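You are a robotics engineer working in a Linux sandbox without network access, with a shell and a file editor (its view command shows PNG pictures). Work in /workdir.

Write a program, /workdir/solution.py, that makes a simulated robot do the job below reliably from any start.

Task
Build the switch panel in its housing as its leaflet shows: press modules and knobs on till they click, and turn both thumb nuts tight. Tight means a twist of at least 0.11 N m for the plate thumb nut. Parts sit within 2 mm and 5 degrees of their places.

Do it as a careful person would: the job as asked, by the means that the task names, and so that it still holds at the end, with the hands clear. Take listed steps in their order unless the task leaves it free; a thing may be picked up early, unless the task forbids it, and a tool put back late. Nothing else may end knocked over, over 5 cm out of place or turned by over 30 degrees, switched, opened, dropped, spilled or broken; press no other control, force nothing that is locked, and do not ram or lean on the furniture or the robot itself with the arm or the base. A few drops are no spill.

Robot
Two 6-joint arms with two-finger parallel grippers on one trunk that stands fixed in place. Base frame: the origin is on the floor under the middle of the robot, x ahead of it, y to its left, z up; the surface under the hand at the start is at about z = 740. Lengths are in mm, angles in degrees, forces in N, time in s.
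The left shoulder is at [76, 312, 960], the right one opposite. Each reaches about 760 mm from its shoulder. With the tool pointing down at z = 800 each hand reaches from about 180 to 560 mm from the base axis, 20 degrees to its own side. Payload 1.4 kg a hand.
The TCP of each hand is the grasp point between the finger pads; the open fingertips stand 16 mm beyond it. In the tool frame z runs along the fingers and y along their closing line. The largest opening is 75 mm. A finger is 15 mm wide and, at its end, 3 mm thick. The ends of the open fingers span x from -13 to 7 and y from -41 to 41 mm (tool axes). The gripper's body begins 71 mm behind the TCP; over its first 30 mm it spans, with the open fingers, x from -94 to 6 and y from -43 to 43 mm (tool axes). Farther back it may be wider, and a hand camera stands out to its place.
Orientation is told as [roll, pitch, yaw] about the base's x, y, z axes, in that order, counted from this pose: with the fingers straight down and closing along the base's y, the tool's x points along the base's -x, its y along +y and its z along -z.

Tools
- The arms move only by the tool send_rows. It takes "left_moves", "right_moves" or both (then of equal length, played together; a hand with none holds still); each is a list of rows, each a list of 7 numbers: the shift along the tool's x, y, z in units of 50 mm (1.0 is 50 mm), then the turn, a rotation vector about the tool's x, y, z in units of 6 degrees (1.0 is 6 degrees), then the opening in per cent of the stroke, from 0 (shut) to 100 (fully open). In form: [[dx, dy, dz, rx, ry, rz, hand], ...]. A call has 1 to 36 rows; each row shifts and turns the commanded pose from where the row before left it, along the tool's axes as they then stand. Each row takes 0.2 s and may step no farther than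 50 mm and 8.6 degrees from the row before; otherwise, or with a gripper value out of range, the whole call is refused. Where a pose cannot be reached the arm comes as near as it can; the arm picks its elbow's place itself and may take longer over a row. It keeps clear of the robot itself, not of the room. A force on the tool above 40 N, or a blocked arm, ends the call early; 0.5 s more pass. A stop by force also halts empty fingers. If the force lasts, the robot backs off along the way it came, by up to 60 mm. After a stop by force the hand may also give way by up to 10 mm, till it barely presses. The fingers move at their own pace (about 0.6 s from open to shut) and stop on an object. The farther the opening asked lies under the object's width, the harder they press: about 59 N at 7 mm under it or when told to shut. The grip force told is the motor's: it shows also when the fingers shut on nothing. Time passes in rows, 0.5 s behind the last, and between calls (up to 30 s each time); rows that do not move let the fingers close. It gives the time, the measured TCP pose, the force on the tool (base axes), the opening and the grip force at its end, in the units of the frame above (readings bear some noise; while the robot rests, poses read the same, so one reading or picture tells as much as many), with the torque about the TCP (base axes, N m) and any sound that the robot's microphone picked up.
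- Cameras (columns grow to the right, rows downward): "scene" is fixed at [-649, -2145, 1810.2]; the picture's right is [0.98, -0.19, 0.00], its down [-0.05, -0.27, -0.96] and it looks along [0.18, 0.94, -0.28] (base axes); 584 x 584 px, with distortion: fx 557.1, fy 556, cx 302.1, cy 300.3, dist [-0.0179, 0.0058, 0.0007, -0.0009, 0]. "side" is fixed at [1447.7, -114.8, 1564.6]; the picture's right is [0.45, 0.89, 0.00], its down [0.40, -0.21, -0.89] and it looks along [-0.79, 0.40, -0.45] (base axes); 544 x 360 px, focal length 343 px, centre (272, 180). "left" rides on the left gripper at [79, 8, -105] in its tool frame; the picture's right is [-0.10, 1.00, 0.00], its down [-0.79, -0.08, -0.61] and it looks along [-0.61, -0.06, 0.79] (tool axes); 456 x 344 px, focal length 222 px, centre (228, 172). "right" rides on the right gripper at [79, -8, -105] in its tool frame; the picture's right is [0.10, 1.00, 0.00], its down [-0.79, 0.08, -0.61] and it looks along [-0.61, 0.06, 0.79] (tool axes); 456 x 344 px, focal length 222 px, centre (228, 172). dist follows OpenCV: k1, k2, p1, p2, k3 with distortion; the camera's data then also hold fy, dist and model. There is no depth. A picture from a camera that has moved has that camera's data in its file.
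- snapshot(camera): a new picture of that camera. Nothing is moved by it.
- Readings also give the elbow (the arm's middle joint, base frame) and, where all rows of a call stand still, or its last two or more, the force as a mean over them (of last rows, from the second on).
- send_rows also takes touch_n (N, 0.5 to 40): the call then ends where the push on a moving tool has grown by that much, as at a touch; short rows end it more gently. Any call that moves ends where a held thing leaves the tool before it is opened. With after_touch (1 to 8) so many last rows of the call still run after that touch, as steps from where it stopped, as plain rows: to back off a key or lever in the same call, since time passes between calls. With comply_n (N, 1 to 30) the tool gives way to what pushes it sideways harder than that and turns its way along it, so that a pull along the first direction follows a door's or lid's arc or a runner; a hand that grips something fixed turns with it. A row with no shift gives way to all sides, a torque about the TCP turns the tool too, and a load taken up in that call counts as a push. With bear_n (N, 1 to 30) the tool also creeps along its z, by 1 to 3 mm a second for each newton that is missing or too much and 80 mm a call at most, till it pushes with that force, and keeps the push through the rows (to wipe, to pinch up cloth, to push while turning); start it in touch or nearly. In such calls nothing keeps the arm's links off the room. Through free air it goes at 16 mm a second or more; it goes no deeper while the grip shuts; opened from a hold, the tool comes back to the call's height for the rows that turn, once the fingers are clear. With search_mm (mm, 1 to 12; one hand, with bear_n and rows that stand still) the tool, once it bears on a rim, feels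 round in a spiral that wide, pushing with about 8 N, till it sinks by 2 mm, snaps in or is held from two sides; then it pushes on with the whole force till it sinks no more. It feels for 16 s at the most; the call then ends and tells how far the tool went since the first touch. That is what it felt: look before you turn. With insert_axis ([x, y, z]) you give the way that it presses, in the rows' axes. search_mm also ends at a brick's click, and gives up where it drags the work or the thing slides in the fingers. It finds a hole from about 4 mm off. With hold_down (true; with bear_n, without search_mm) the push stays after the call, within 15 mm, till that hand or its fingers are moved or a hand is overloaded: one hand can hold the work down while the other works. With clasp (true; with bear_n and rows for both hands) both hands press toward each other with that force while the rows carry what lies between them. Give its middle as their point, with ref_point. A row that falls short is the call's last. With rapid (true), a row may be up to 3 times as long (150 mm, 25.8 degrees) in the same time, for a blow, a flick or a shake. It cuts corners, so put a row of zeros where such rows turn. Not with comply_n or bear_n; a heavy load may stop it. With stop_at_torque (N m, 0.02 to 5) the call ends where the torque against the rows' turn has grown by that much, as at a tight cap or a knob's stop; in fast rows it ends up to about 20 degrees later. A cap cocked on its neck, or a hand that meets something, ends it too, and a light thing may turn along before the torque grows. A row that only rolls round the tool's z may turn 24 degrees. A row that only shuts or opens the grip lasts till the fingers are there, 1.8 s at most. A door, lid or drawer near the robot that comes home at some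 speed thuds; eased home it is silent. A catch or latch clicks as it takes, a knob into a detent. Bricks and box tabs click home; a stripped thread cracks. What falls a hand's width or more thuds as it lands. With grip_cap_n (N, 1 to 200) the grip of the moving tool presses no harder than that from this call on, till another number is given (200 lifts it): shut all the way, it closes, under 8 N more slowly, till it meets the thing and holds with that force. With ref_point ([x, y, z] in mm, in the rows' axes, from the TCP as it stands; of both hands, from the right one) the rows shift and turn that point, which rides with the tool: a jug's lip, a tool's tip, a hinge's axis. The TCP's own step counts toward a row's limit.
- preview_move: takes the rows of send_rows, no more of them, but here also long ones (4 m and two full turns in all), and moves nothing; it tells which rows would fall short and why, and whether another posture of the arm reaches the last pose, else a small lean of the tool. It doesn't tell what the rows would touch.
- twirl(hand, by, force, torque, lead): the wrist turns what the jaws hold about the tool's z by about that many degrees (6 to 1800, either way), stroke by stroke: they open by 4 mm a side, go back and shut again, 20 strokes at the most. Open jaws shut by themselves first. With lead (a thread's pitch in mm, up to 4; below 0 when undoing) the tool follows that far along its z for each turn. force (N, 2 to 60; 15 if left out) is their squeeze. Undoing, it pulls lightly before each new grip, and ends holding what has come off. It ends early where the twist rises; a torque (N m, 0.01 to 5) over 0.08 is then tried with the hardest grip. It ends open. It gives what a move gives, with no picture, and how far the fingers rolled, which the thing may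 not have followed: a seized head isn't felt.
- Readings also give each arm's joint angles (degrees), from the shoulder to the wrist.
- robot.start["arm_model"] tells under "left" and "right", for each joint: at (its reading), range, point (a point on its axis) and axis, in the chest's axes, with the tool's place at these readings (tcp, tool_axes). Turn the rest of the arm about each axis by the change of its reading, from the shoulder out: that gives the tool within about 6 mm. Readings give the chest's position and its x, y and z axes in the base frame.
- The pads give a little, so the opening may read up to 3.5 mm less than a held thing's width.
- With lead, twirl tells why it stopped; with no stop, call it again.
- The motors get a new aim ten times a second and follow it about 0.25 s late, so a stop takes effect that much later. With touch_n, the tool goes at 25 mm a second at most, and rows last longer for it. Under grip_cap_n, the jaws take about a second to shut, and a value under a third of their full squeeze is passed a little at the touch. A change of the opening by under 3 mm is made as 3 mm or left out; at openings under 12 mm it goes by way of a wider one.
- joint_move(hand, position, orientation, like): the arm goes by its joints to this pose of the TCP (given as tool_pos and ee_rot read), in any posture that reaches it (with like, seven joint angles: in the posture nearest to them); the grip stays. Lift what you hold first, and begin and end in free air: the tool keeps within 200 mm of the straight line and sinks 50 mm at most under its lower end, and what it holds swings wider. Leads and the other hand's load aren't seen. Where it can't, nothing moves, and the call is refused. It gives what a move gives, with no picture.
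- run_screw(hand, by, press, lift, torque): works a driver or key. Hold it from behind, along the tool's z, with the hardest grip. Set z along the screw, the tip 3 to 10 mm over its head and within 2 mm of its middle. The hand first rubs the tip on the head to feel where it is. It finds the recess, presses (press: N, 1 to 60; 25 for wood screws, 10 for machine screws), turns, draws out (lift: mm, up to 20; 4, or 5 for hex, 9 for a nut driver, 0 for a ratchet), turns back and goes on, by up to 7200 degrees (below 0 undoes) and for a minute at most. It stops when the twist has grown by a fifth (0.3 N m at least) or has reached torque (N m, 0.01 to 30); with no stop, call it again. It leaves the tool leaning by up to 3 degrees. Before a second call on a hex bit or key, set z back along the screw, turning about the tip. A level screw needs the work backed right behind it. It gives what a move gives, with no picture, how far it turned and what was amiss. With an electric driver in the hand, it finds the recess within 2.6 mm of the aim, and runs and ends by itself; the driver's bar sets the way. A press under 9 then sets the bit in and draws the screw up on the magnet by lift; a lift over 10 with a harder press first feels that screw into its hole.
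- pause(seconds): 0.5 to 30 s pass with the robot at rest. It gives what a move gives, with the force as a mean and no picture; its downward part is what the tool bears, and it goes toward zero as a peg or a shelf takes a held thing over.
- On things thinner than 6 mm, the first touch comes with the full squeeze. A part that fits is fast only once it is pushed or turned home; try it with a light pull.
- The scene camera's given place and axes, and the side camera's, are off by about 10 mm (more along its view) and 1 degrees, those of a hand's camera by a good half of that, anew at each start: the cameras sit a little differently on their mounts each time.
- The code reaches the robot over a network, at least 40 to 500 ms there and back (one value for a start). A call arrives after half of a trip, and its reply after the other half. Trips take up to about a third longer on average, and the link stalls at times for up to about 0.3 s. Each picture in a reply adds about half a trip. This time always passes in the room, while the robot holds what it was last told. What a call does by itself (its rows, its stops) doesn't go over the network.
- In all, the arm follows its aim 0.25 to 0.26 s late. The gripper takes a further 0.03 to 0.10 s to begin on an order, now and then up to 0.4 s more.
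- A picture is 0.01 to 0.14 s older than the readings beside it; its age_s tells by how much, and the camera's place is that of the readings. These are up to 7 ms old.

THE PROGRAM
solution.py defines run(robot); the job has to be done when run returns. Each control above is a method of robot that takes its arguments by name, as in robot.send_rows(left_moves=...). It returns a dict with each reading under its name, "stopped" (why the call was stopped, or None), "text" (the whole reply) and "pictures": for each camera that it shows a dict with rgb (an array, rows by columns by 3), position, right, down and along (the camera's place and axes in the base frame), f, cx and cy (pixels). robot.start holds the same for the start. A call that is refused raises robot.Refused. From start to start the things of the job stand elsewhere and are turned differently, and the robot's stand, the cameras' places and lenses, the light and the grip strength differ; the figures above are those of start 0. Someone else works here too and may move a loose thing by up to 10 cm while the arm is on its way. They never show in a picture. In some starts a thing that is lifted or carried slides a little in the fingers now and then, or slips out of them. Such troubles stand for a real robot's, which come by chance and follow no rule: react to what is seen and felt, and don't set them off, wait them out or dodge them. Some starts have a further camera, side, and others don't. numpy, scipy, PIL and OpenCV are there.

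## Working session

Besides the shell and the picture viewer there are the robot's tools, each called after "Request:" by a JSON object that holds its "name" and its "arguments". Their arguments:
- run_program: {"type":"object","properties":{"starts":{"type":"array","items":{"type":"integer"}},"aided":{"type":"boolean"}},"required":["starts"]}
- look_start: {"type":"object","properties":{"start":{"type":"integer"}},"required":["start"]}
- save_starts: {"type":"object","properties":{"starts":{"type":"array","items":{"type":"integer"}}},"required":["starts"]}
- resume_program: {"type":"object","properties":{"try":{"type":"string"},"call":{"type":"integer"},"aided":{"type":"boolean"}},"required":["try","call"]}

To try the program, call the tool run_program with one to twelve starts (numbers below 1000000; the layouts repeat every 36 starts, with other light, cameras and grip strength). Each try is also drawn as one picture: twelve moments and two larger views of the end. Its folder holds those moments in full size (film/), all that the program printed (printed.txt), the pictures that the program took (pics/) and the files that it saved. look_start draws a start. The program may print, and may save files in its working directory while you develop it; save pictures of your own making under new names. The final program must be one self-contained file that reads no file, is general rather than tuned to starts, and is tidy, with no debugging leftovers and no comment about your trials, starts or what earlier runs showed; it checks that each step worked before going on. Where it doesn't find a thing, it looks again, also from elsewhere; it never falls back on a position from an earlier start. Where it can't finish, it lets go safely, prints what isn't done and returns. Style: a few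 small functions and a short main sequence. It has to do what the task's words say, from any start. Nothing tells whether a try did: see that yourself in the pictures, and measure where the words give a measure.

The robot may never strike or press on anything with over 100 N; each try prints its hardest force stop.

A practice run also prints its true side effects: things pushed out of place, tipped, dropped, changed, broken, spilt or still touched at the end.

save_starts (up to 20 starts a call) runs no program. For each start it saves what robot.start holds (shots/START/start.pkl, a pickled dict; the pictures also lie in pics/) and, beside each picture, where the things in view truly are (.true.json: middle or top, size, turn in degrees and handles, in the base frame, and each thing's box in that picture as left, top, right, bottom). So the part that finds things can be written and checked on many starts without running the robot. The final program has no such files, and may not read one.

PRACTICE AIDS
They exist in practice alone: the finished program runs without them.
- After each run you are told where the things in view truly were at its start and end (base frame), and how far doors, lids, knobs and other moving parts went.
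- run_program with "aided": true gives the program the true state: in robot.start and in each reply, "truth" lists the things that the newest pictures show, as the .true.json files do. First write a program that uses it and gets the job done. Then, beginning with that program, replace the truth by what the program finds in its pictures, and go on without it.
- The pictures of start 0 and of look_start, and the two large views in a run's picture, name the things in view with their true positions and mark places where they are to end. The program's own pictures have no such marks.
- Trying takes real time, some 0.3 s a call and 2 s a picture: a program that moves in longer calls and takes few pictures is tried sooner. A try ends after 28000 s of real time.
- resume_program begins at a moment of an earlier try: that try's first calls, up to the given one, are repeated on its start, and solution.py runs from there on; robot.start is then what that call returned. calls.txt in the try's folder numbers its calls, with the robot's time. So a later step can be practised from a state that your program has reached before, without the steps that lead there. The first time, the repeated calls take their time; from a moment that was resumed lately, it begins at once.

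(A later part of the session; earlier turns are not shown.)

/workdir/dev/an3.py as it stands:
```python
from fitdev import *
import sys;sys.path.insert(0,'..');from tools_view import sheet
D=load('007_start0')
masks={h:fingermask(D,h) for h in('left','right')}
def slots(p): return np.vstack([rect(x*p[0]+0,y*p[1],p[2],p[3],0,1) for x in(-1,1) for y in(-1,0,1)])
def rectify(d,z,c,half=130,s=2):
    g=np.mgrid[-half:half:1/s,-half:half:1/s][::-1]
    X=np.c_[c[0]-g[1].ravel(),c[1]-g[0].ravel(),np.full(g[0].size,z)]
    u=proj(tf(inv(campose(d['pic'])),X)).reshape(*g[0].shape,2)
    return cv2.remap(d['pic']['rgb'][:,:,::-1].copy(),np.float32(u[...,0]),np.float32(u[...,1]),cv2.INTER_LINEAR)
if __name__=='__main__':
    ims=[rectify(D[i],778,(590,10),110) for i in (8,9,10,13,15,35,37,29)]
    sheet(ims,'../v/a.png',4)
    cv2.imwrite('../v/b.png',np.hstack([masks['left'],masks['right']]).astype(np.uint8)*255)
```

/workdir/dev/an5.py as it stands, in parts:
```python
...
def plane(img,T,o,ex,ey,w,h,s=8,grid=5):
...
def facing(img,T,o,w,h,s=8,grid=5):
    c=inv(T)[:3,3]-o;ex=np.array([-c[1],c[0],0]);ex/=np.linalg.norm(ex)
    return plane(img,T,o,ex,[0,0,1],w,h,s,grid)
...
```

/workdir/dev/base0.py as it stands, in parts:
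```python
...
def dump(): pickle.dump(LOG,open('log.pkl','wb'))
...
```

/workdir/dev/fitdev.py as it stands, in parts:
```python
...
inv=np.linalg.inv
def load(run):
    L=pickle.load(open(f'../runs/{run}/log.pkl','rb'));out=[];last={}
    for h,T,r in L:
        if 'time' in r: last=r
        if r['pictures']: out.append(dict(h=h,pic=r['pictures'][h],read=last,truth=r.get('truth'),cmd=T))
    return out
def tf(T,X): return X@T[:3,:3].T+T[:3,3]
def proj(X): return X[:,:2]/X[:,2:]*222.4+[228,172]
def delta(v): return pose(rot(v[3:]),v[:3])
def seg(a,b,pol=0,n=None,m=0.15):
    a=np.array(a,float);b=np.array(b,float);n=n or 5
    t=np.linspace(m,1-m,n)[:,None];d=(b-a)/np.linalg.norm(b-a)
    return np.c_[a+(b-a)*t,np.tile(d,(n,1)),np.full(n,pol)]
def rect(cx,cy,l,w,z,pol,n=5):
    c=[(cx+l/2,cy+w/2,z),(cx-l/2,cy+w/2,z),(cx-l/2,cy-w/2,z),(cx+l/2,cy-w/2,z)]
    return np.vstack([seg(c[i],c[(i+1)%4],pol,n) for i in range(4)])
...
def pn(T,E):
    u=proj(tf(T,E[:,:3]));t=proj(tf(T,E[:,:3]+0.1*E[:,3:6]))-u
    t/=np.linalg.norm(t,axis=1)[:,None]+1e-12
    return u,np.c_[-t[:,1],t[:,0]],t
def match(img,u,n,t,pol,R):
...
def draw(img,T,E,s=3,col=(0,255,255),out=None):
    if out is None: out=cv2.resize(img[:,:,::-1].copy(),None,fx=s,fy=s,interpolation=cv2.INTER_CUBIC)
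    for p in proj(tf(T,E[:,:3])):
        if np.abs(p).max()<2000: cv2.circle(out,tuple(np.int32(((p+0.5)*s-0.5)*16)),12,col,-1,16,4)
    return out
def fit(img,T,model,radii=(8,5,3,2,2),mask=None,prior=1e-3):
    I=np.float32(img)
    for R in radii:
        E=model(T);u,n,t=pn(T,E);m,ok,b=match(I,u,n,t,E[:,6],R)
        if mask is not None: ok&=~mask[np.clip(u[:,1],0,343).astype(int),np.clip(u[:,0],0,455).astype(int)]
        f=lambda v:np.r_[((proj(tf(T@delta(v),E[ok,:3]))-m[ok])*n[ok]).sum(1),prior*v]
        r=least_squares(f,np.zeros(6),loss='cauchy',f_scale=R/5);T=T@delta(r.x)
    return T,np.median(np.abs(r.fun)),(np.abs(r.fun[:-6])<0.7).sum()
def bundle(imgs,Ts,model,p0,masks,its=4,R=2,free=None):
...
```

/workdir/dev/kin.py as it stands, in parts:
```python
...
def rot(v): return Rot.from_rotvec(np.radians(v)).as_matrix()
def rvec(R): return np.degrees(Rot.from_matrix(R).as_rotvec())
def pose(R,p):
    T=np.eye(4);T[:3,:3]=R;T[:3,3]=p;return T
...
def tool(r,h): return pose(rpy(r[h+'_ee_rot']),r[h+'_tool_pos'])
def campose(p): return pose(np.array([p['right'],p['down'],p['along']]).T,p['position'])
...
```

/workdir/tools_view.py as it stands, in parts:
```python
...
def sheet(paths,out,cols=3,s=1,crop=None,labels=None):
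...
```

View /workdir/v/a.png

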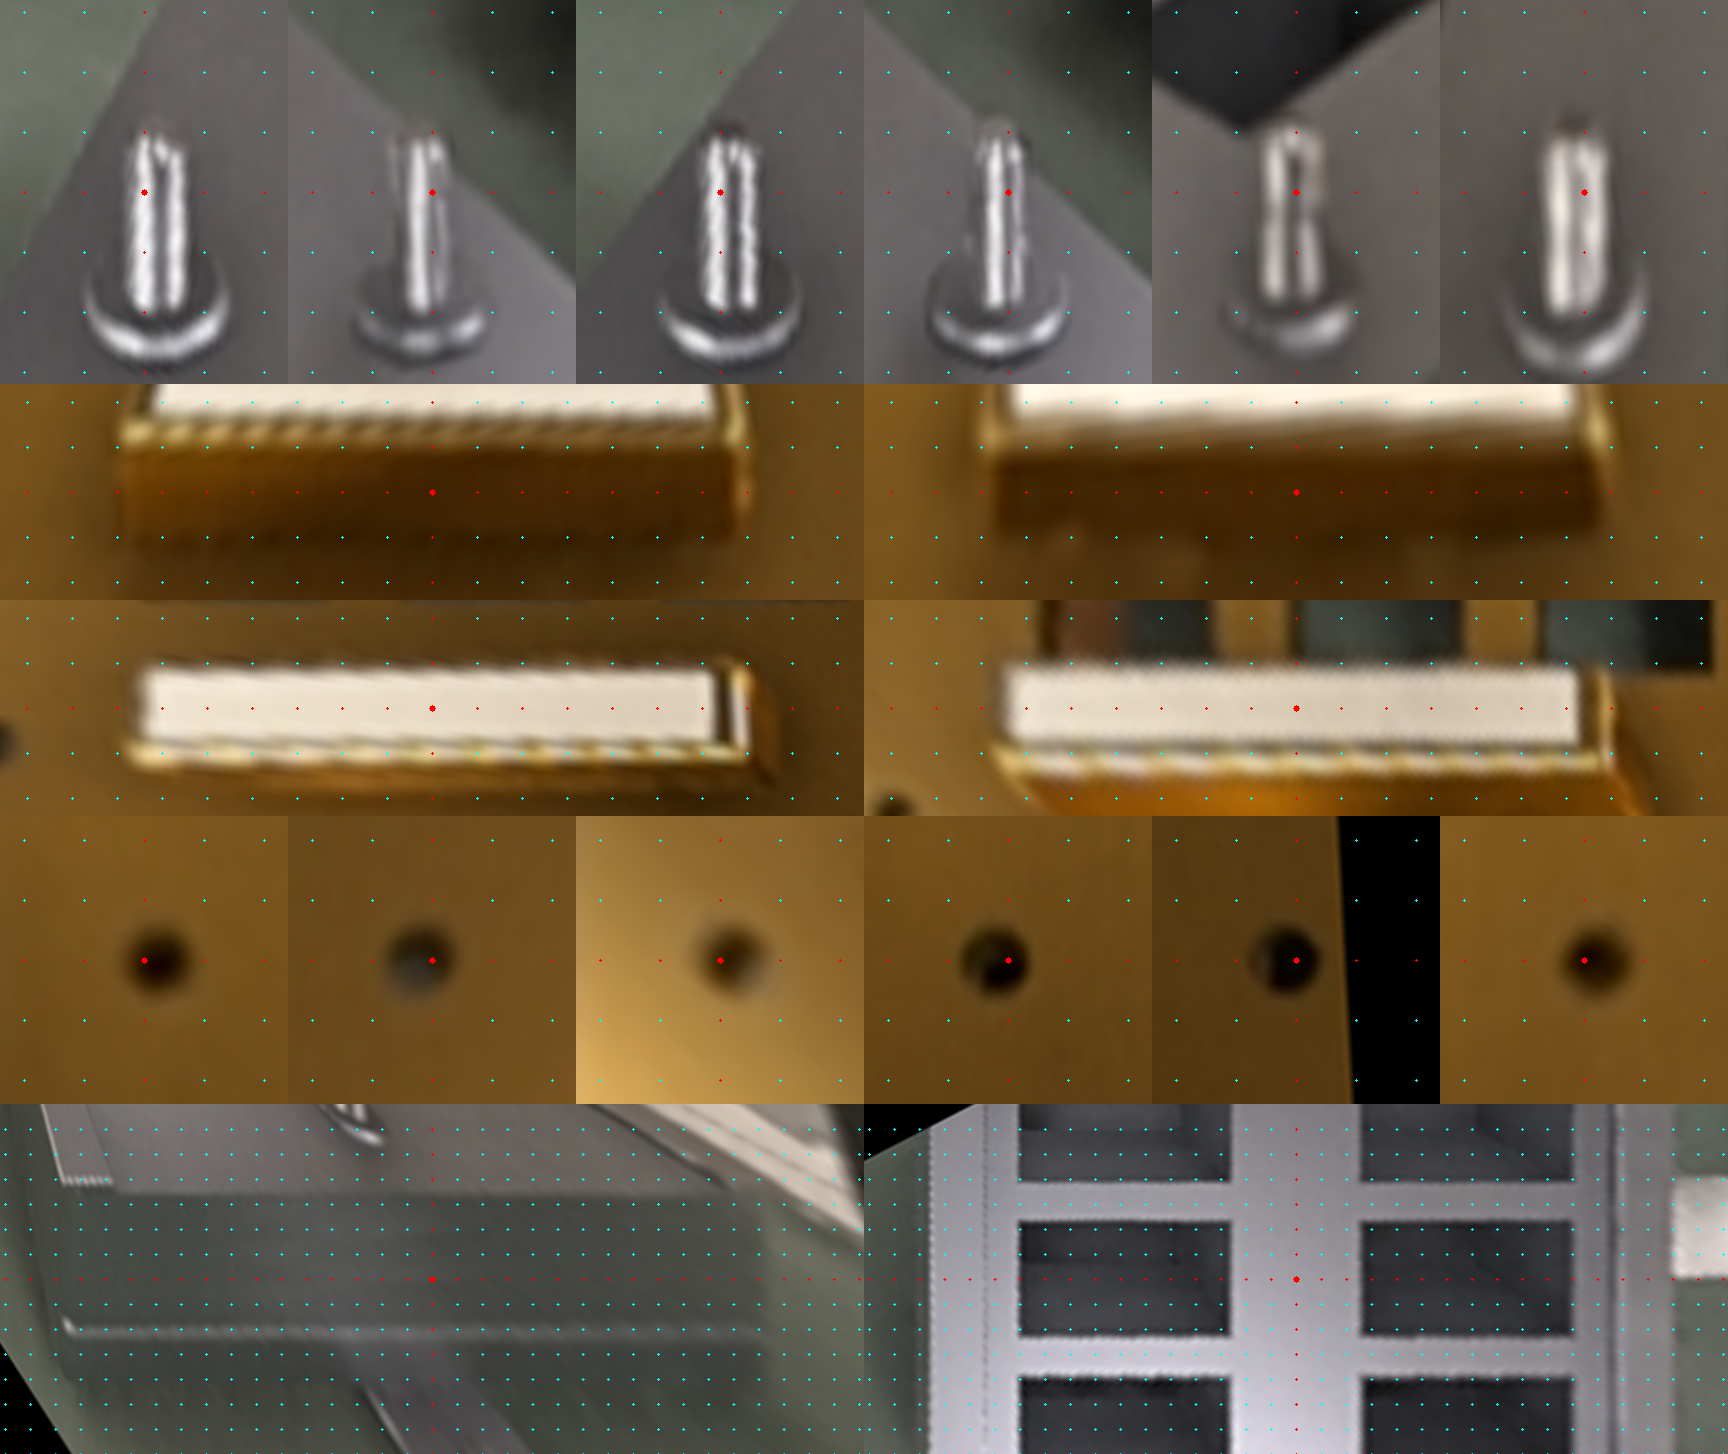

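```bash
cd /workdir/dev; cat >> fitdev.py <<'E'
def boxedges(T,boxes,extra=()):
    """boxes: (cx,cy,l,w,z0,z1); returns samples with a visible flag"""
    eye=inv(T)[:3,3];out=[]
    for cx,cy,l,w,z0,z1 in boxes:
        out+=[rect(cx,cy,l,w,z0,0,6),rect(cx,cy,l,w,z1,0,6)]
        for sx in(-1,1):
            for sy in(-1,1): out.append(seg((cx+sx*l/2,cy+sy*w/2,z0),(cx+sx*l/2,cy+sy*w/2,z1),0,4,.25))
    E=np.vstack(out);return np.c_[E,visible(eye,E[:,:3],list(boxes)+list(extra))]
def visible(eye,X,boxes):
    vis=np.ones(len(X),bool);d=eye-X;d[np.abs(d)<1e-9]=1e-9
    for cx,cy,l,w,z0,z1 in boxes:
        lo=np.array([cx-l/2,cy-w/2,z0])+.05;hi=np.array([cx+l/2,cy+w/2,z1])-.05
        a=(lo-X)/d;b=(hi-X)/d
        vis&=~(np.maximum(np.minimum(a,b).max(1),0)<np.maximum(a,b).min(1))
    return vis
E
cat > an6.py <<'E'
from an5 import *
def mm(T,p):
    E=boxedges(T,[(0,0,p[0],p[1],0,p[2]),(0,0,48,27,p[2],p[2]+1.5),(0,0,p[3],p[4],p[2]+1.5,p[5])],[(0,0,9,9,p[5],49)])
    E[64:88,7]*=0.5
    return E
def vis(E): return E[E[:,7]>0][:,:7]
def guess2(d,c,yaw,p):
    g=cv2.GaussianBlur(np.float32(d['pic']['rgb']),(0,0),1.2)
    gx=cv2.Sobel(g,5,1,0);gy=cv2.Sobel(g,5,0,1)
    C=inv(campose(d['pic']));best=[];E=vis(mm(C@pose(rot([0,0,yaw]),[*c,740]),p))
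    for dz in range(-6,19,3):
        for dx in range(-20,21,2):
            for dy in range(-12,13,2):
                T=C@pose(rot([0.4,-1.3,yaw-2]),[c[0]+dx,c[1]+dy,740+dz]);u,n,t=pn(T,E)
                i=np.int32(np.clip(u+.5,0,[455,343]))
                s=np.linalg.norm(gx[i[:,1],i[:,0]]*n[:,:1]+gy[i[:,1],i[:,0]]*n[:,1:],axis=1)
                best.append((np.clip(s,0,100).sum(),T))
    return max(best,key=lambda b:b[0])[1]
if __name__=='__main__':
    p=[41.5,22.5,26,32,21,37];L=[];ims=[]
    for i,name in[(16,'blue dimmer module'),(17,'blue dimmer module'),(18,'blue dimmer module'),(19,'blue dimmer module'),(18,'yellow dimmer module'),(22,'yellow dimmer module'),(25,'yellow dimmer module'),(21,'white switch module'),(19,'white switch module'),(17,'white switch module')]:
        d=D[i];t=[t for t in d['truth'] if t['name']==name][0]
        T=guess2(d,t['centre'][:2],t['yaw']+90,p)
        T,r,n=fit(d['pic']['rgb'],T,lambda T:vis(mm(T,p)),(3,2,2));L.append((i,T));print(i,r,n,t['centre'],t['yaw']+90)
    p,Ts=bundle([D[i]['pic']['rgb'] for i,T in L],[T for i,T in L],mm,p,[masks['left']&False]*len(L),8,2)
    for (i,_),T in zip(L,Ts):
        W=campose(D[i]['pic'])@T;print(i,W[:3,3],rvec(W[:3,:3]))
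        c=np.int32(proj(tf(T,np.array([[0,0,24.]])))[0]*4)
        im=cv2.copyMakeBorder(draw(D[i]['pic']['rgb'],T,vis(mm(T,p)),4,(255,0,255)),200,200,200,200,0)
        ims.append(cv2.rotate(im[c[1]+10:c[1]+390,c[0]+20:c[0]+380],cv2.ROTATE_180))
    pickle.dump([(i,T) for (i,_),T in zip(L,Ts)],open('m7.pkl','wb'))
    ims+=[facing(D[L[k][0]]['pic']['rgb'],Ts[k],np.array([0,0,40.]),36,38,10) for k in (1,2,3,6)]
    ims+=[plane(D[21]['pic']['rgb'],Ts[7],[0,8,35],[1,0,0],[0,0,1],45,45,8)]
    sheet(ims,'../v/a.png',5)
E
time python3 an6.py
```

```text
16 0.11075081469414753 87 [402.0, 132.0, 764.0] -31.0
17 0.26784803175737726 94 [402.0, 132.0, 764.0] -31.0
18 0.297627548521411 77 [402.0, 132.0, 764.0] -31.0
19 0.38656240135156256 74 [402.0, 132.0, 764.0] -31.0
18 0.1997831326273867 76 [505.0, 175.0, 764.0] -9.0
22 0.31928478370260094 79 [505.0, 175.0, 764.0] -9.0
25 0.20911114115955928 76 [505.0, 175.0, 764.0] -9.0
21 0.36878586485563014 81 [406.0, 292.0, 760.0] 29.0
19 0.24352452366204647 75 [393.0, 282.0, 760.0] 41.0
17 0.31044263014950163 76 [404.0, 245.0, 760.0] -4.0
[41.33 22.53 25.05 31.61 20.67 36.5 ] 0.2553770536168618 0.25582910030467365
[41.31 22.44 24.86 31.53 20.62 36.39] 0.23616381752956483 0.23737818871602095
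[41.32 22.43 24.83 31.49 20.62 36.41] 0.24227644669166293 0.24213269803085
[41.34 22.43 24.8  31.49 20.62 36.4 ] 0.24595560390457022 0.24709697209998016
[41.34 22.43 24.81 31.47 20.61 36.43] 0.23914266241592672 0.23896619632387645
[41.36 22.42 24.78 31.47 20.62 36.42] 0.2392688784548201 0.23895857023729888
[41.35 22.43 24.79 31.46 20.62 36.43] 0.2425093568299276 0.24247529282626235
[41.36 22.43 24.78 31.44 20.62 36.44] 0.24699162272647057 0.24700025842334808
16 [403.67 122.6  742.92] [  0.3   -2.43 -32.87]
17 [405.2  122.84 743.86] [  0.98  -1.32 -32.35]
18 [402.45 124.59 741.41] [  0.25  -2.46 -33.5 ]
19 [403.22 126.23 740.03] [  1.26  -2.08 -32.15]
18 [507.99 165.65 745.4 ] [  0.15  -3.27 -10.78]
22 [506.02 170.11 743.11] [  2.48  -2.55 -11.09]
25 [505.63 171.2  740.73] [  0.25  -1.94 -11.76]
21 [408.37 289.45 744.05] [-0.82 -2.64 27.23]
19 [397.51 279.85 743.3 ] [ 0.77 -2.6  40.55]
17 [409.18 238.21 746.84] [ 2.14 -3.28 -5.35]
real	0m5.105s
user	0m6.009s
sys	0m0.200s
```

View /workdir/v/a.png

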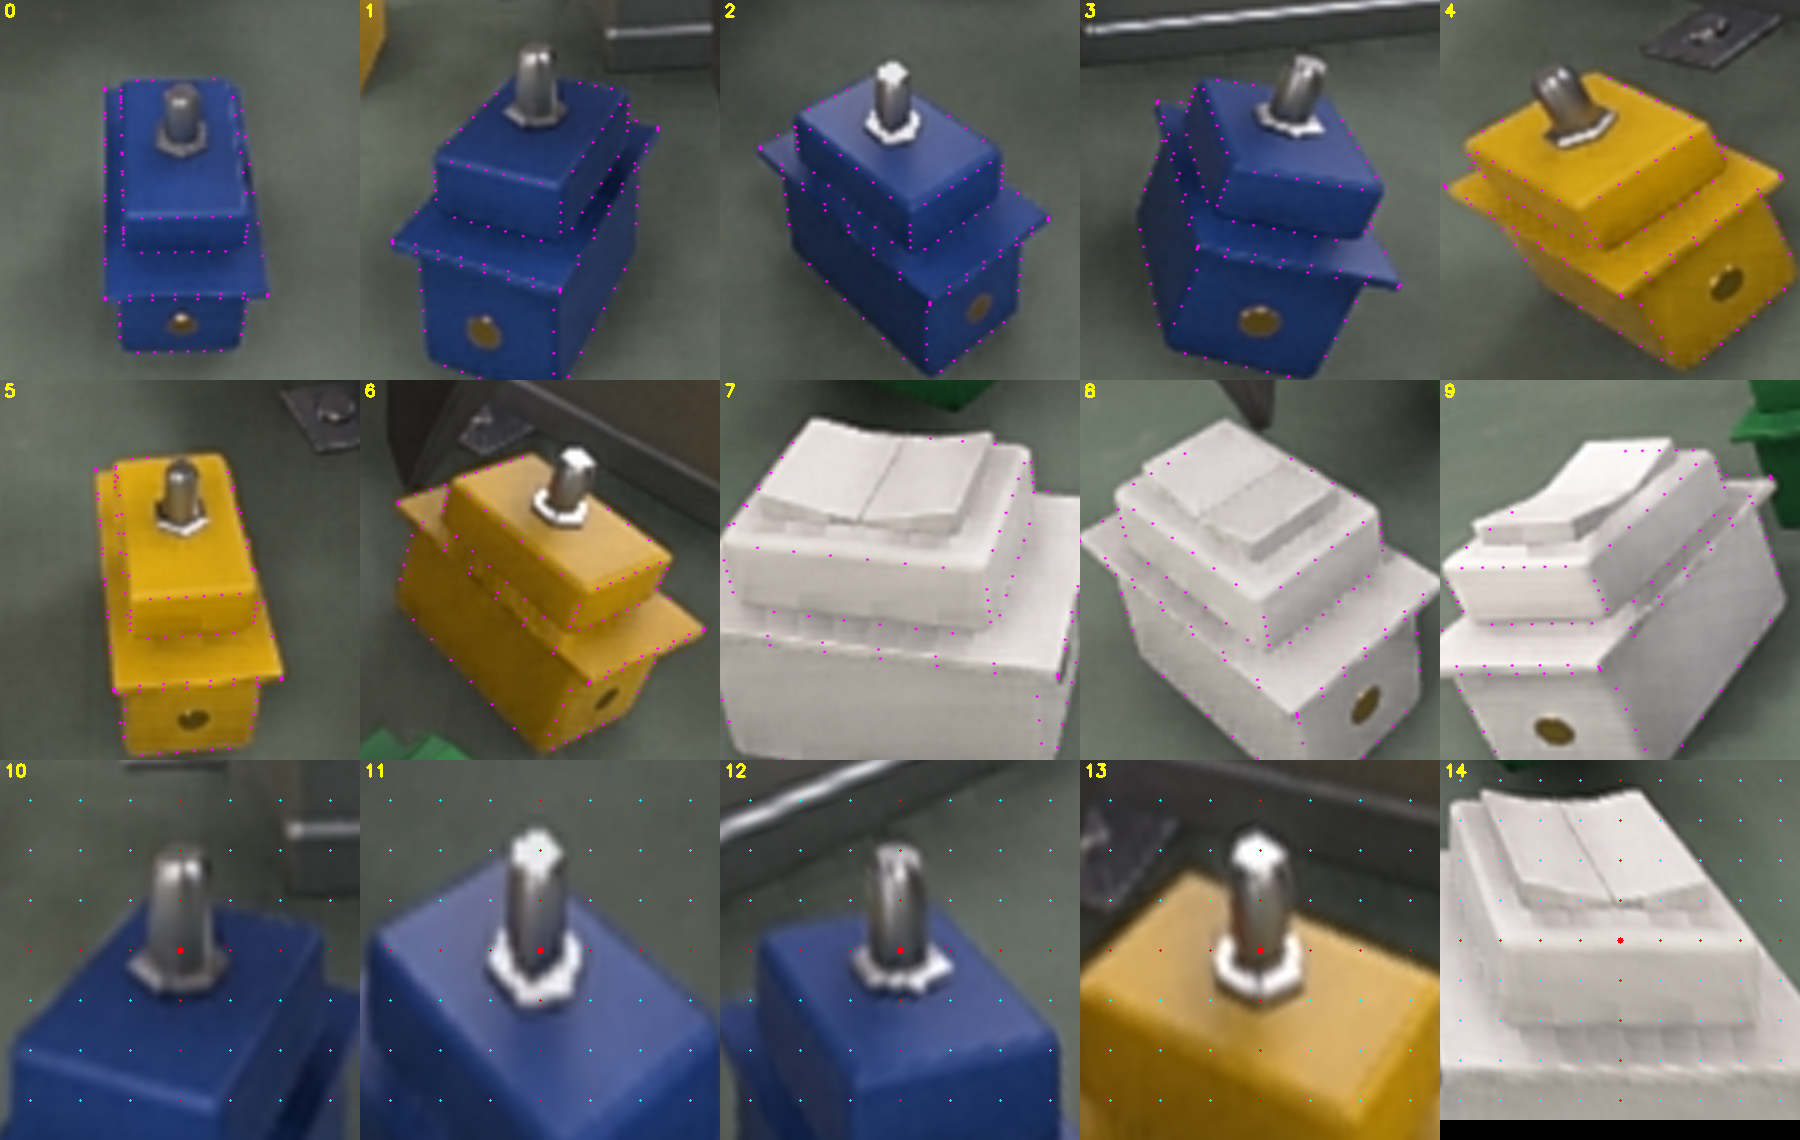

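```bash
cd /workdir/dev; cat > an7.py <<'E'
from an5 import *
ims=[]
for i in (0,2,3):
    im=D[i]['pic']['rgb'][:,:,::-1];print(D[i]['read']['left_grip_width'])
    im=np.uint8(255*(np.clip(im/160.,0,1))**0.7)
    ims.append(im)
a=cv2.resize(ims[0][130:344,30:430],None,fx=4,fy=4,interpolation=cv2.INTER_CUBIC)
for x in range(40,430,20):
    cv2.putText(a,str(x),((x-30)*4-12,12),0,.4,(0,0,255))
    for y in range(140,344,20):
        cv2.circle(a,((x-30)*4+2,(y-130)*4+2),1,(0,0,255),-1)
        if x==40: cv2.putText(a,str(y),(0,(y-130)*4+5),0,.4,(0,0,255))
b=np.hstack([cv2.resize(i[130:260,130:330],None,fx=4,fy=4,interpolation=cv2.INTER_CUBIC) for i in ims[1:]])
cv2.imwrite('../v/a.png',np.vstack([a,b]))
E
python3 an7.py
```

```text
75.0
24.9
0.0
```

View /workdir/v/a.png

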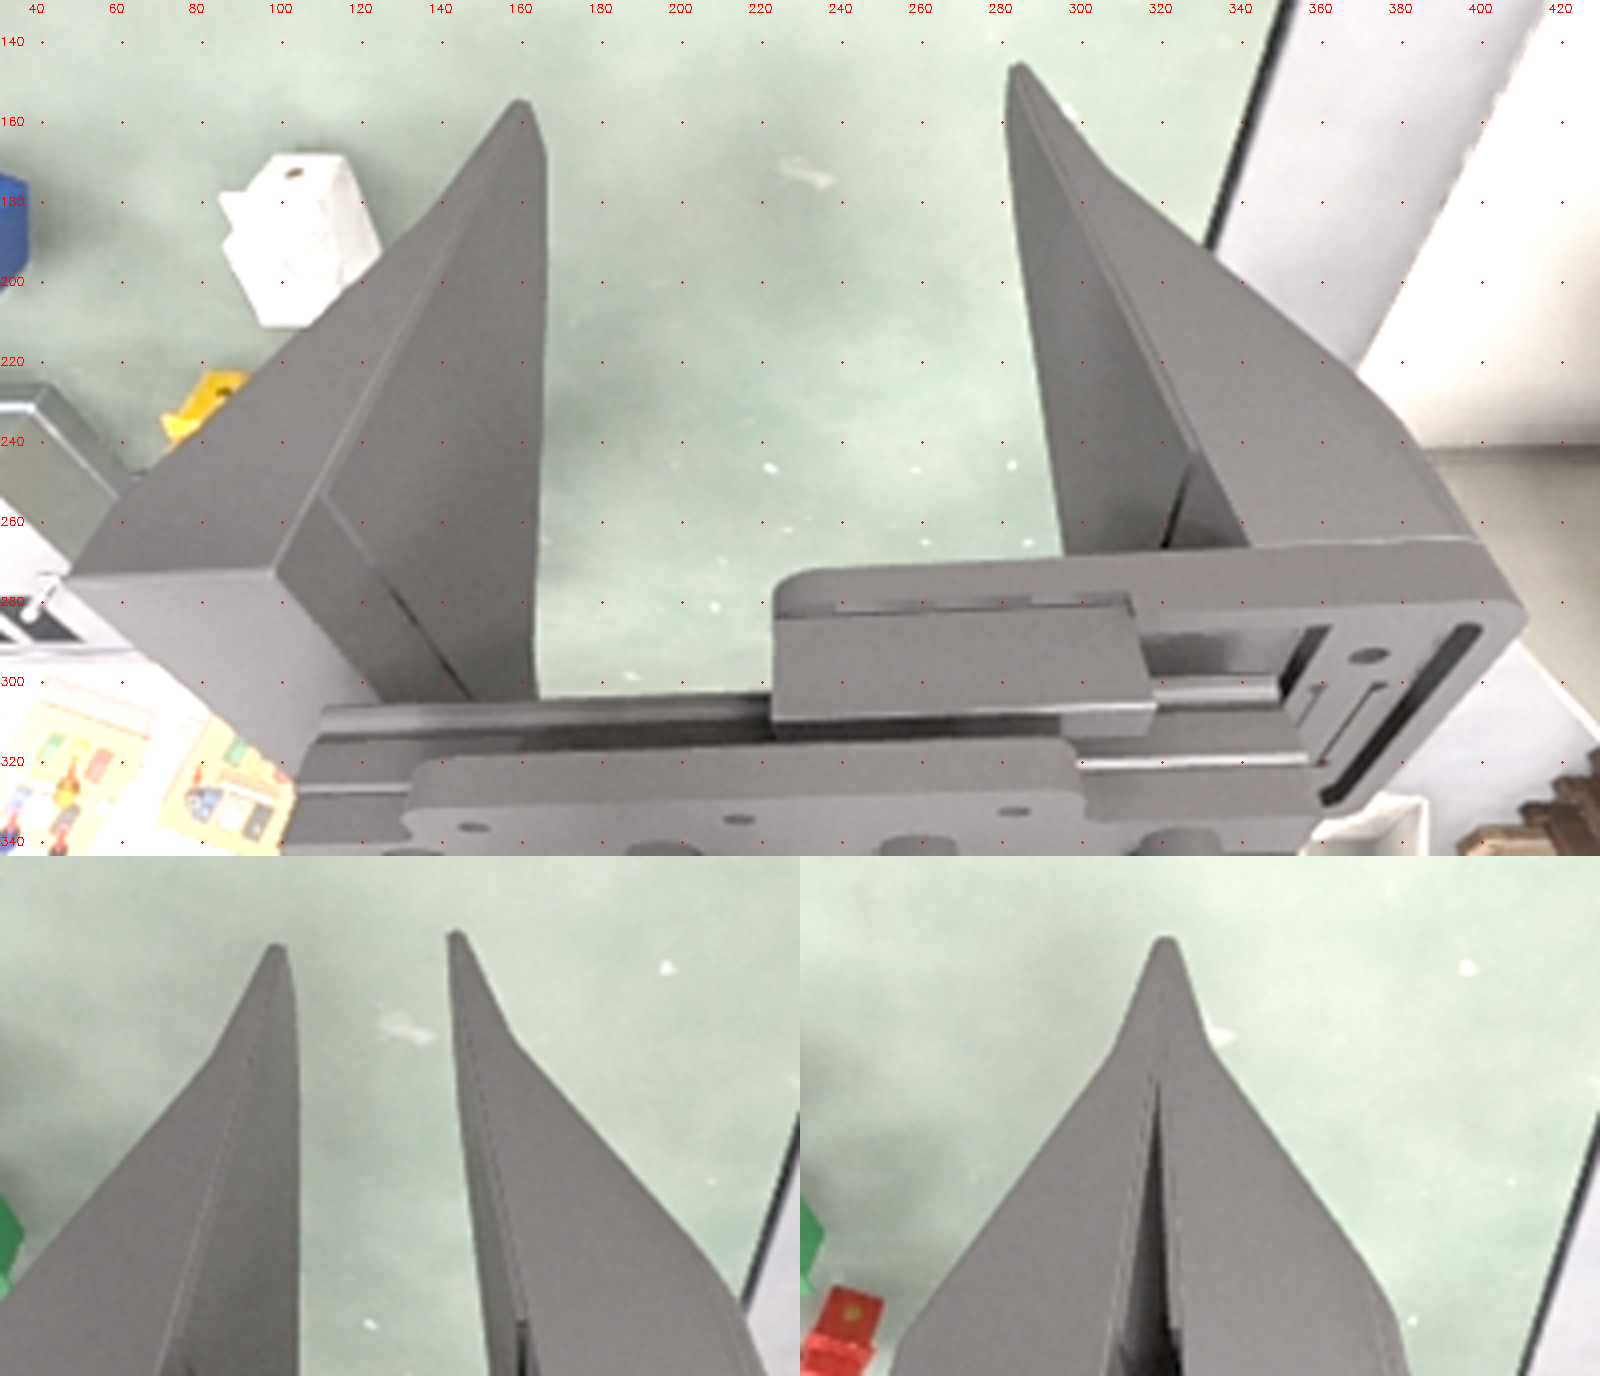

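```bash
cd /workdir/dev; cat > an8.py <<'E'
from an5 import *
def mount(st,h): return inv(tool(st,h))@campose(st['pictures'][h])
S=[pickle.load(open(f'../shots/{s}/start.pkl','rb')) for s in range(36)]
def avg(Ts): return pose(Rot.from_matrix([T[:3,:3] for T in Ts]).mean().as_matrix(),np.mean([T[:3,3] for T in Ts],0))
M={h:avg([mount(s,h) for s in S]) for h in('left','right')}
def fm(p,w):
    P=np.array(p).reshape(-1,3);out=[]
    for s in(1,-1):
        Q=P*[1,s,1]+[0,s*w/2,0]
        out+=[seg(Q[i],Q[i+1],s,n) for i,n in[(0,6),(1,8),(2,3)]]+[seg(Q[i+1],Q[i],s,n) for i,n in[(4,4),(5,6),(6,6)]]
        out.append(seg(Q[4],Q[0],s,2,.4))
    return np.vstack(out)
if __name__=='__main__':
    print(M)
    pairs=[((157.5,155.5),(286.5,146)),((136.5,183),(307,173)),((65,250),(372,225)),((47,271),(397,261)),((161.5,155.5),(282,146)),((166,170),(281,161)),((166.5,215),(287,205)),((163.5,270),(295.5,262))]
    C=inv(M['left']@delta(np.array([0,0,0,0,0,0.])));p=[]
    def tri(v):
        C=inv(M['left']@delta(np.r_[v[:3],0,0,0]));P=v[3:].reshape(-1,3)
        r=[(proj(tf(C,np.array([[x,-y-37.5,z],[x,y+37.5,z]])))-np.array(pr)).ravel() for (x,y,z),pr in zip(P,pairs)]
        return np.r_[np.concatenate(r),P[4:,1]*3,v[:3]*.05]
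    r=least_squares(tri,np.zeros(27));print(r.x[:3],r.x[3:].reshape(-1,3));p=r.x[3:]
    print(r.fun)
    imgs=[];Ts=[];W=[];H=[]
    def search(img,h,w):
        g=cv2.GaussianBlur(np.log(np.float32(img).mean(2)+10),(0,0),2)
        gx=cv2.Sobel(g,5,1,0);gy=cv2.Sobel(g,5,0,1);E=fm(p,w);C=inv(M[h]);u,n,t=pn(C,E)
        G=np.mgrid[-14:15,-14:15,-20:21:1.5].reshape(3,-1).T
        X=(tf(C,E[:,:3])[None]+G[:,None]);i=np.int32(np.clip(X[...,:2]/X[...,2:]*222.4+[228.5,172.5],0,[455,343]))
        s=np.clip((gx[i[...,1],i[...,0]]*n[:,0]+gy[i[...,1],i[...,0]]*n[:,1])*E[:,6],-.7,.7).sum(1)
        return pose(np.eye(3),G[np.argmax(s)])@C,s.max()
    items=[(s['pictures'][h]['rgb'],h,75) for s in S for h in M]+[(D[i]['pic']['rgb'],D[i]['h'],D[i]['read'][D[i]['h']+'_grip_width']) for i in(0,1,2,4,5,6)]
    for img,h,w in items:
        T,sc=search(img,h,w);T,r,n=fit(img,T,lambda T:fm(p,w),(3,2),prior=np.array([.01]*3+[2]*3));imgs.append(img);Ts.append(T);W.append(w);H.append(h)
    # bundle with priors
    p=p.copy()
    grp=list(range(72))+[0,0,0,1,1,1];V=np.zeros((72,6))
    for i in range(72):
        Dl=Ts[i]@M[H[i]];V[i]=np.r_[Dl[:3,3],rvec(Dl[:3,:3])]
    for it in range(6):
        A=np.zeros((24+432,)*2);b=np.zeros(24+432);res=[]
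        for i,g in enumerate(grp):
            TT=lambda v:delta(v)@inv(M[H[i]])
            E=fm(p,W[i]);u,n,t=pn(TT(V[g]),E);m,ok,_=match(np.float32(imgs[i]),u,n,t,E[:,6],2)
            f=lambda x:((proj(tf(TT(V[g]+x[24:]),fm(p+x[:24],W[i])[ok,:3]))-m[ok])*n[ok]).sum(1)
            r0=f(np.zeros(30));J=np.array([(f(e*1e-3)-r0)/1e-3 for e in np.eye(30)]).T
            w=1/(1+(r0/.4)**2)/.3**2;k=np.r_[0:24,24+6*g:30+6*g]
            A[np.ix_(k,k)]+=J.T@(J*w[:,None]);b[k]+=J.T@(w*r0);res.append(np.median(np.abs(r0)))
        pw=np.tile(1/np.array([4,4,6,.6,.6,.6])**2,72);A[24:,24:]+=np.diag(pw);b[24:]+=pw*V.ravel()
        A[:24,:24]+=np.eye(24)*2
        for k in(13,): A[k,k]+=1000;b[k]+=1000*p[k]
        x=-np.linalg.solve(A,b);p+=x[:24];V+=x[24:].reshape(-1,6);print(np.median(res),np.max(res))
    print(p.reshape(-1,3));print(V.mean(0),V.std(0),np.abs(V).max(0));print(V[:8])
    pickle.dump((p,V,M),open('f.pkl','wb'))
    sheet([draw(imgs[i],delta(V[grp[i]])@inv(M[H[i]]),fm(p,W[i]),2)[250:600] for i in(0,7,33,55,74,77)],'../v/a.png',2)
E
time python3 an8.py
```

```text
{'left': array([[  -0.1 ,   -0.79,   -0.61,   79.26],
       [   1.  ,   -0.08,   -0.06,    7.63],
       [  -0.  ,   -0.61,    0.79, -105.73],
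       [   0.  ,    0.  ,    0.  ,    1.  ]]), 'right': array([[   0.1 ,   -0.79,   -0.61,   79.14],
       [   1.  ,    0.08,    0.06,   -7.86],
       [  -0.  ,   -0.61,    0.79, -104.79],
       [   0.  ,    0.  ,    0.  ,    1.  ]])}
[ 3.85 -0.3  -0.23] [[  6.37   2.52  10.77]
 [  5.73   7.65 -15.05]
 [ 16.56  14.79 -59.92]
 [ 10.    20.92 -66.55]
 [  6.26  -0.02  10.98]
 [ -4.78  -0.03  10.61]
 [-23.09   0.02 -11.2 ]
 [-39.37   0.02 -38.75]]
[ 0.05  0.64 -0.05 -0.62  0.12  1.52 -0.11 -1.45 -0.2  -3.37  0.19  3.1   0.23  4.37 -0.21 -3.98  0.12  0.28  0.15 -0.29  0.21  0.06  0.36 -0.1  -0.22 -0.93 -0.21  0.93 -0.16 -0.54 -0.2
  0.54 -0.05 -0.09  0.07  0.07  0.19 -0.02 -0.01]
0.6866634927636832 1.6210766927579146
0.6440074542343237 1.5180920423925983
0.6284054751589043 1.635577020853609
0.6615058363728699 1.6686112552208934
0.6525964191507565 1.5353359640284372
0.646025355305812 1.6522848177124554
[[  4.62   2.39   6.79]
 [  4.02   6.54 -17.9 ]
 [ 15.6   13.2  -63.93]
 [ 10.08  18.12 -69.2 ]
 [  3.16  -0.01   8.75]
 [ -7.42  -0.88   4.68]
 [-22.57  -0.5  -13.68]
 [-38.14  -0.91 -39.48]]
[-1.41  0.99 -1.78 -0.05 -0.14 -0.05] [ 9.8   6.96 12.88  0.52  0.61  0.56] [14.19 16.35 24.63  1.35  1.66  1.48]
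[[-12.4    1.65  -4.24   0.05  -0.6   -0.55]
 [ 13.34   9.37 -15.83  -0.28  -0.39   0.05]
 [ -7.27   9.52  23.23  -0.47  -1.62  -1.39]
 [-13.67   7.87 -13.16  -0.74   0.02  -0.51]
 [-11.05   4.39 -15.72   0.66  -0.7   -0.2 ]
 [ 14.19   0.62 -16.69  -0.17  -0.08   0.47]
 [-12.18   3.66 -10.29  -0.12  -0.9   -0.28]
 [  5.99  -1.47 -12.59  -1.03   0.37  -0.54]]
real	0m11.857s
user	0m11.095s
sys	0m0.866s
```

View /workdir/v/a.png

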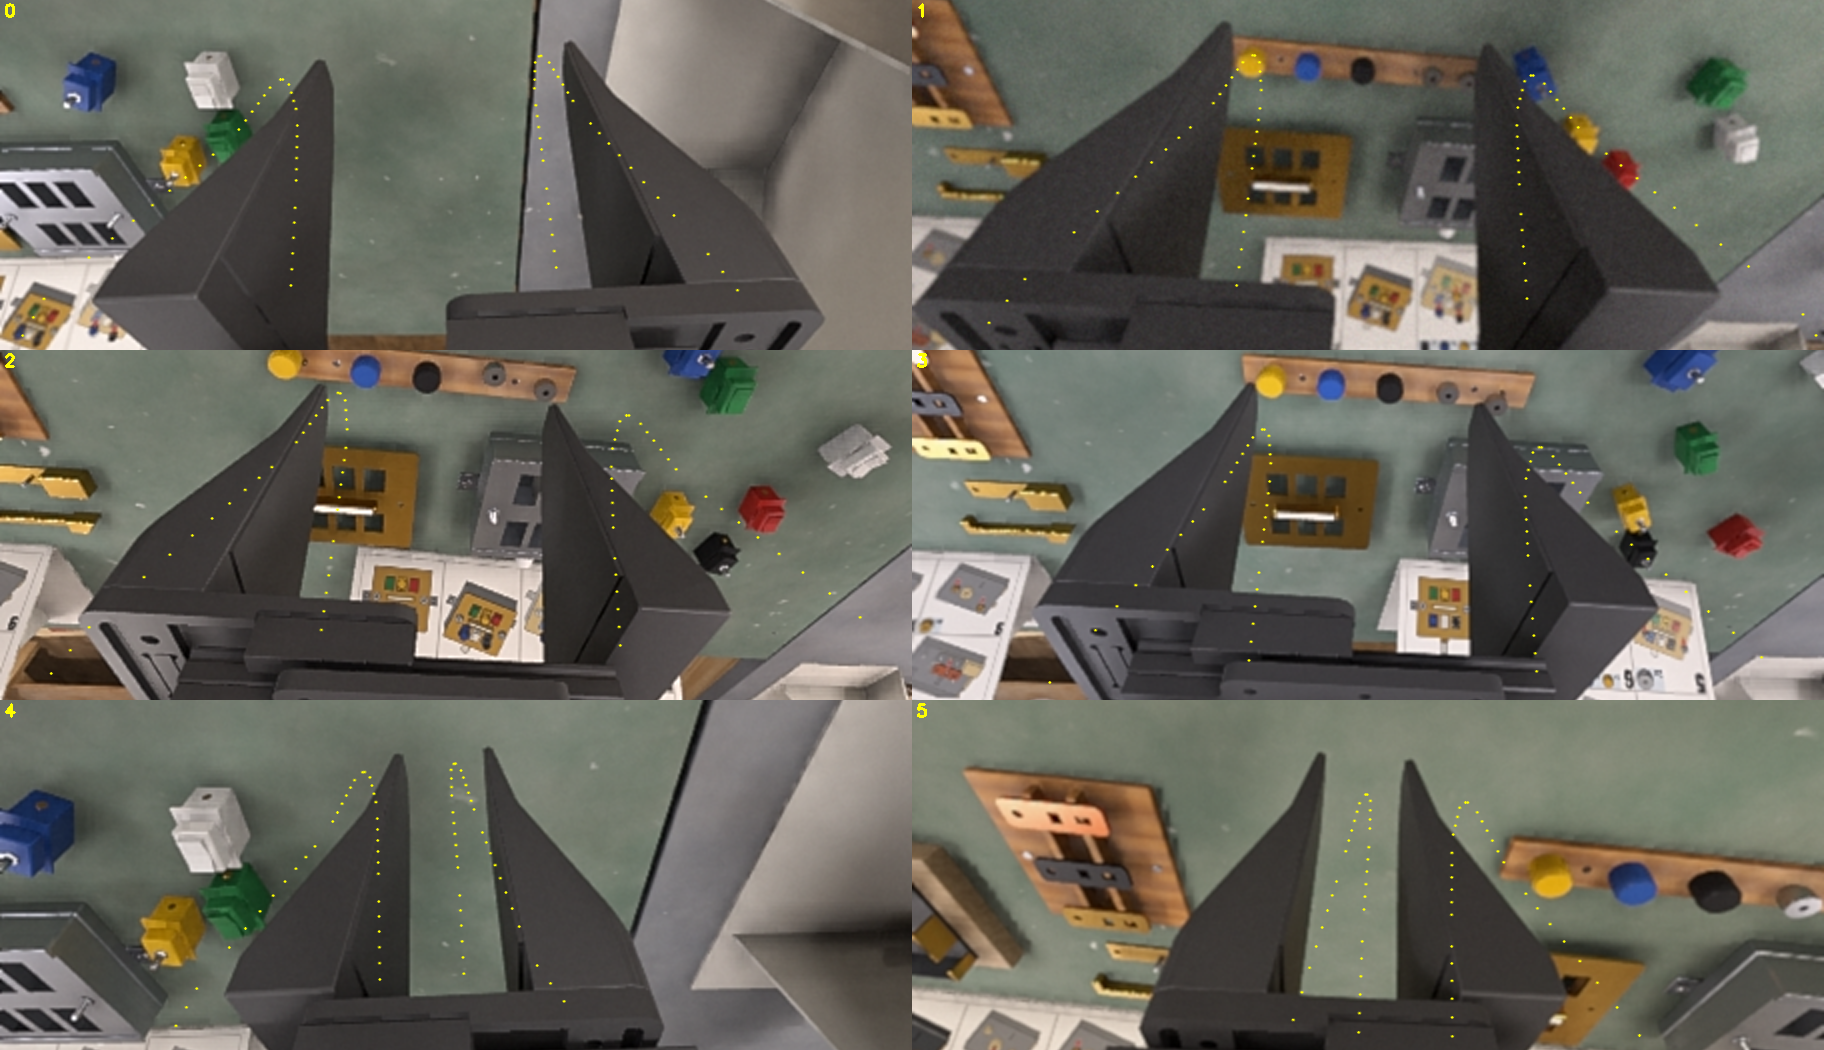

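```bash
cd /workdir/dev; sed -i 's/out+=\[seg(Q\[i\],Q\[i+1\],s,n) for i,n in\[(0,6),(1,8),(2,3)\]\]+\[seg(Q\[i+1\],Q\[i\],s,n)/out+=[seg(Q[i],Q[i+1],-s,n) for i,n in[(0,6),(1,10)]]+[seg(Q[i+1],Q[i],-s,n)/; s/out.append(seg(Q\[4\],Q\[0\],s,2,.4))/out.append(seg(Q[4],Q[0],-s,3,.4))/; s/((65,250),(372,225)),((47,271),(397,261))/((70,245),(372,224)),((47,271),(397,245))/' an8.py; python3 an8.py | tail -26
```

```text
 [-39.37   0.02 -38.75]]
[ 0.05  0.64 -0.05 -0.62  0.12  1.52 -0.11 -1.45 -0.08 -1.33  0.07  1.23 -0.2  -3.57  0.18  3.25  0.12  0.28  0.15 -0.29  0.21  0.06  0.36 -0.1  -0.22 -0.93 -0.21  0.93 -0.16 -0.54 -0.2
  0.54 -0.05 -0.09  0.07  0.07  0.19 -0.01 -0.01]
0.14693149855963927 0.4545429678292229
0.07796626274292018 0.3023850977743963
0.06486102757288495 0.16823484596388957
0.06653706904063111 0.1640553467473311
0.06384085766189969 0.1697372229182898
0.06291733631142601 0.20664645970258577
[[  6.66   2.64  12.83]
 [  6.7    7.5  -14.6 ]
 [  6.8   23.76 -53.65]
 [ 11.02  22.06 -64.15]
 [  6.12   0.02  12.43]
 [ -4.58   0.12  12.67]
 [-17.68   0.22  -1.49]
 [-46.46   2.17 -33.83]]
[-0.18 -0.52  2.42  0.03 -0.09 -0.03] [3.19 3.21 6.64 0.35 0.33 0.35] [ 9.04  7.8  15.44  0.92  0.86  0.92]
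[[-2.95  0.76  0.77  0.   -0.45  0.56]
 [-0.97  2.1   3.79  0.11 -0.27 -0.07]
 [ 1.   -4.39  6.81 -0.06  0.13  0.18]
 [ 8.76 -2.32  2.46 -0.04  0.82 -0.26]
 [-2.13  1.61 -4.94  0.73 -0.59  0.22]
 [-1.23  6.3   8.44 -0.26 -0.19 -0.09]
 [-0.5  -7.59  4.34 -0.1   0.02 -0.44]
 [-3.5  -3.42 -5.4   0.33  0.   -0.01]]
```

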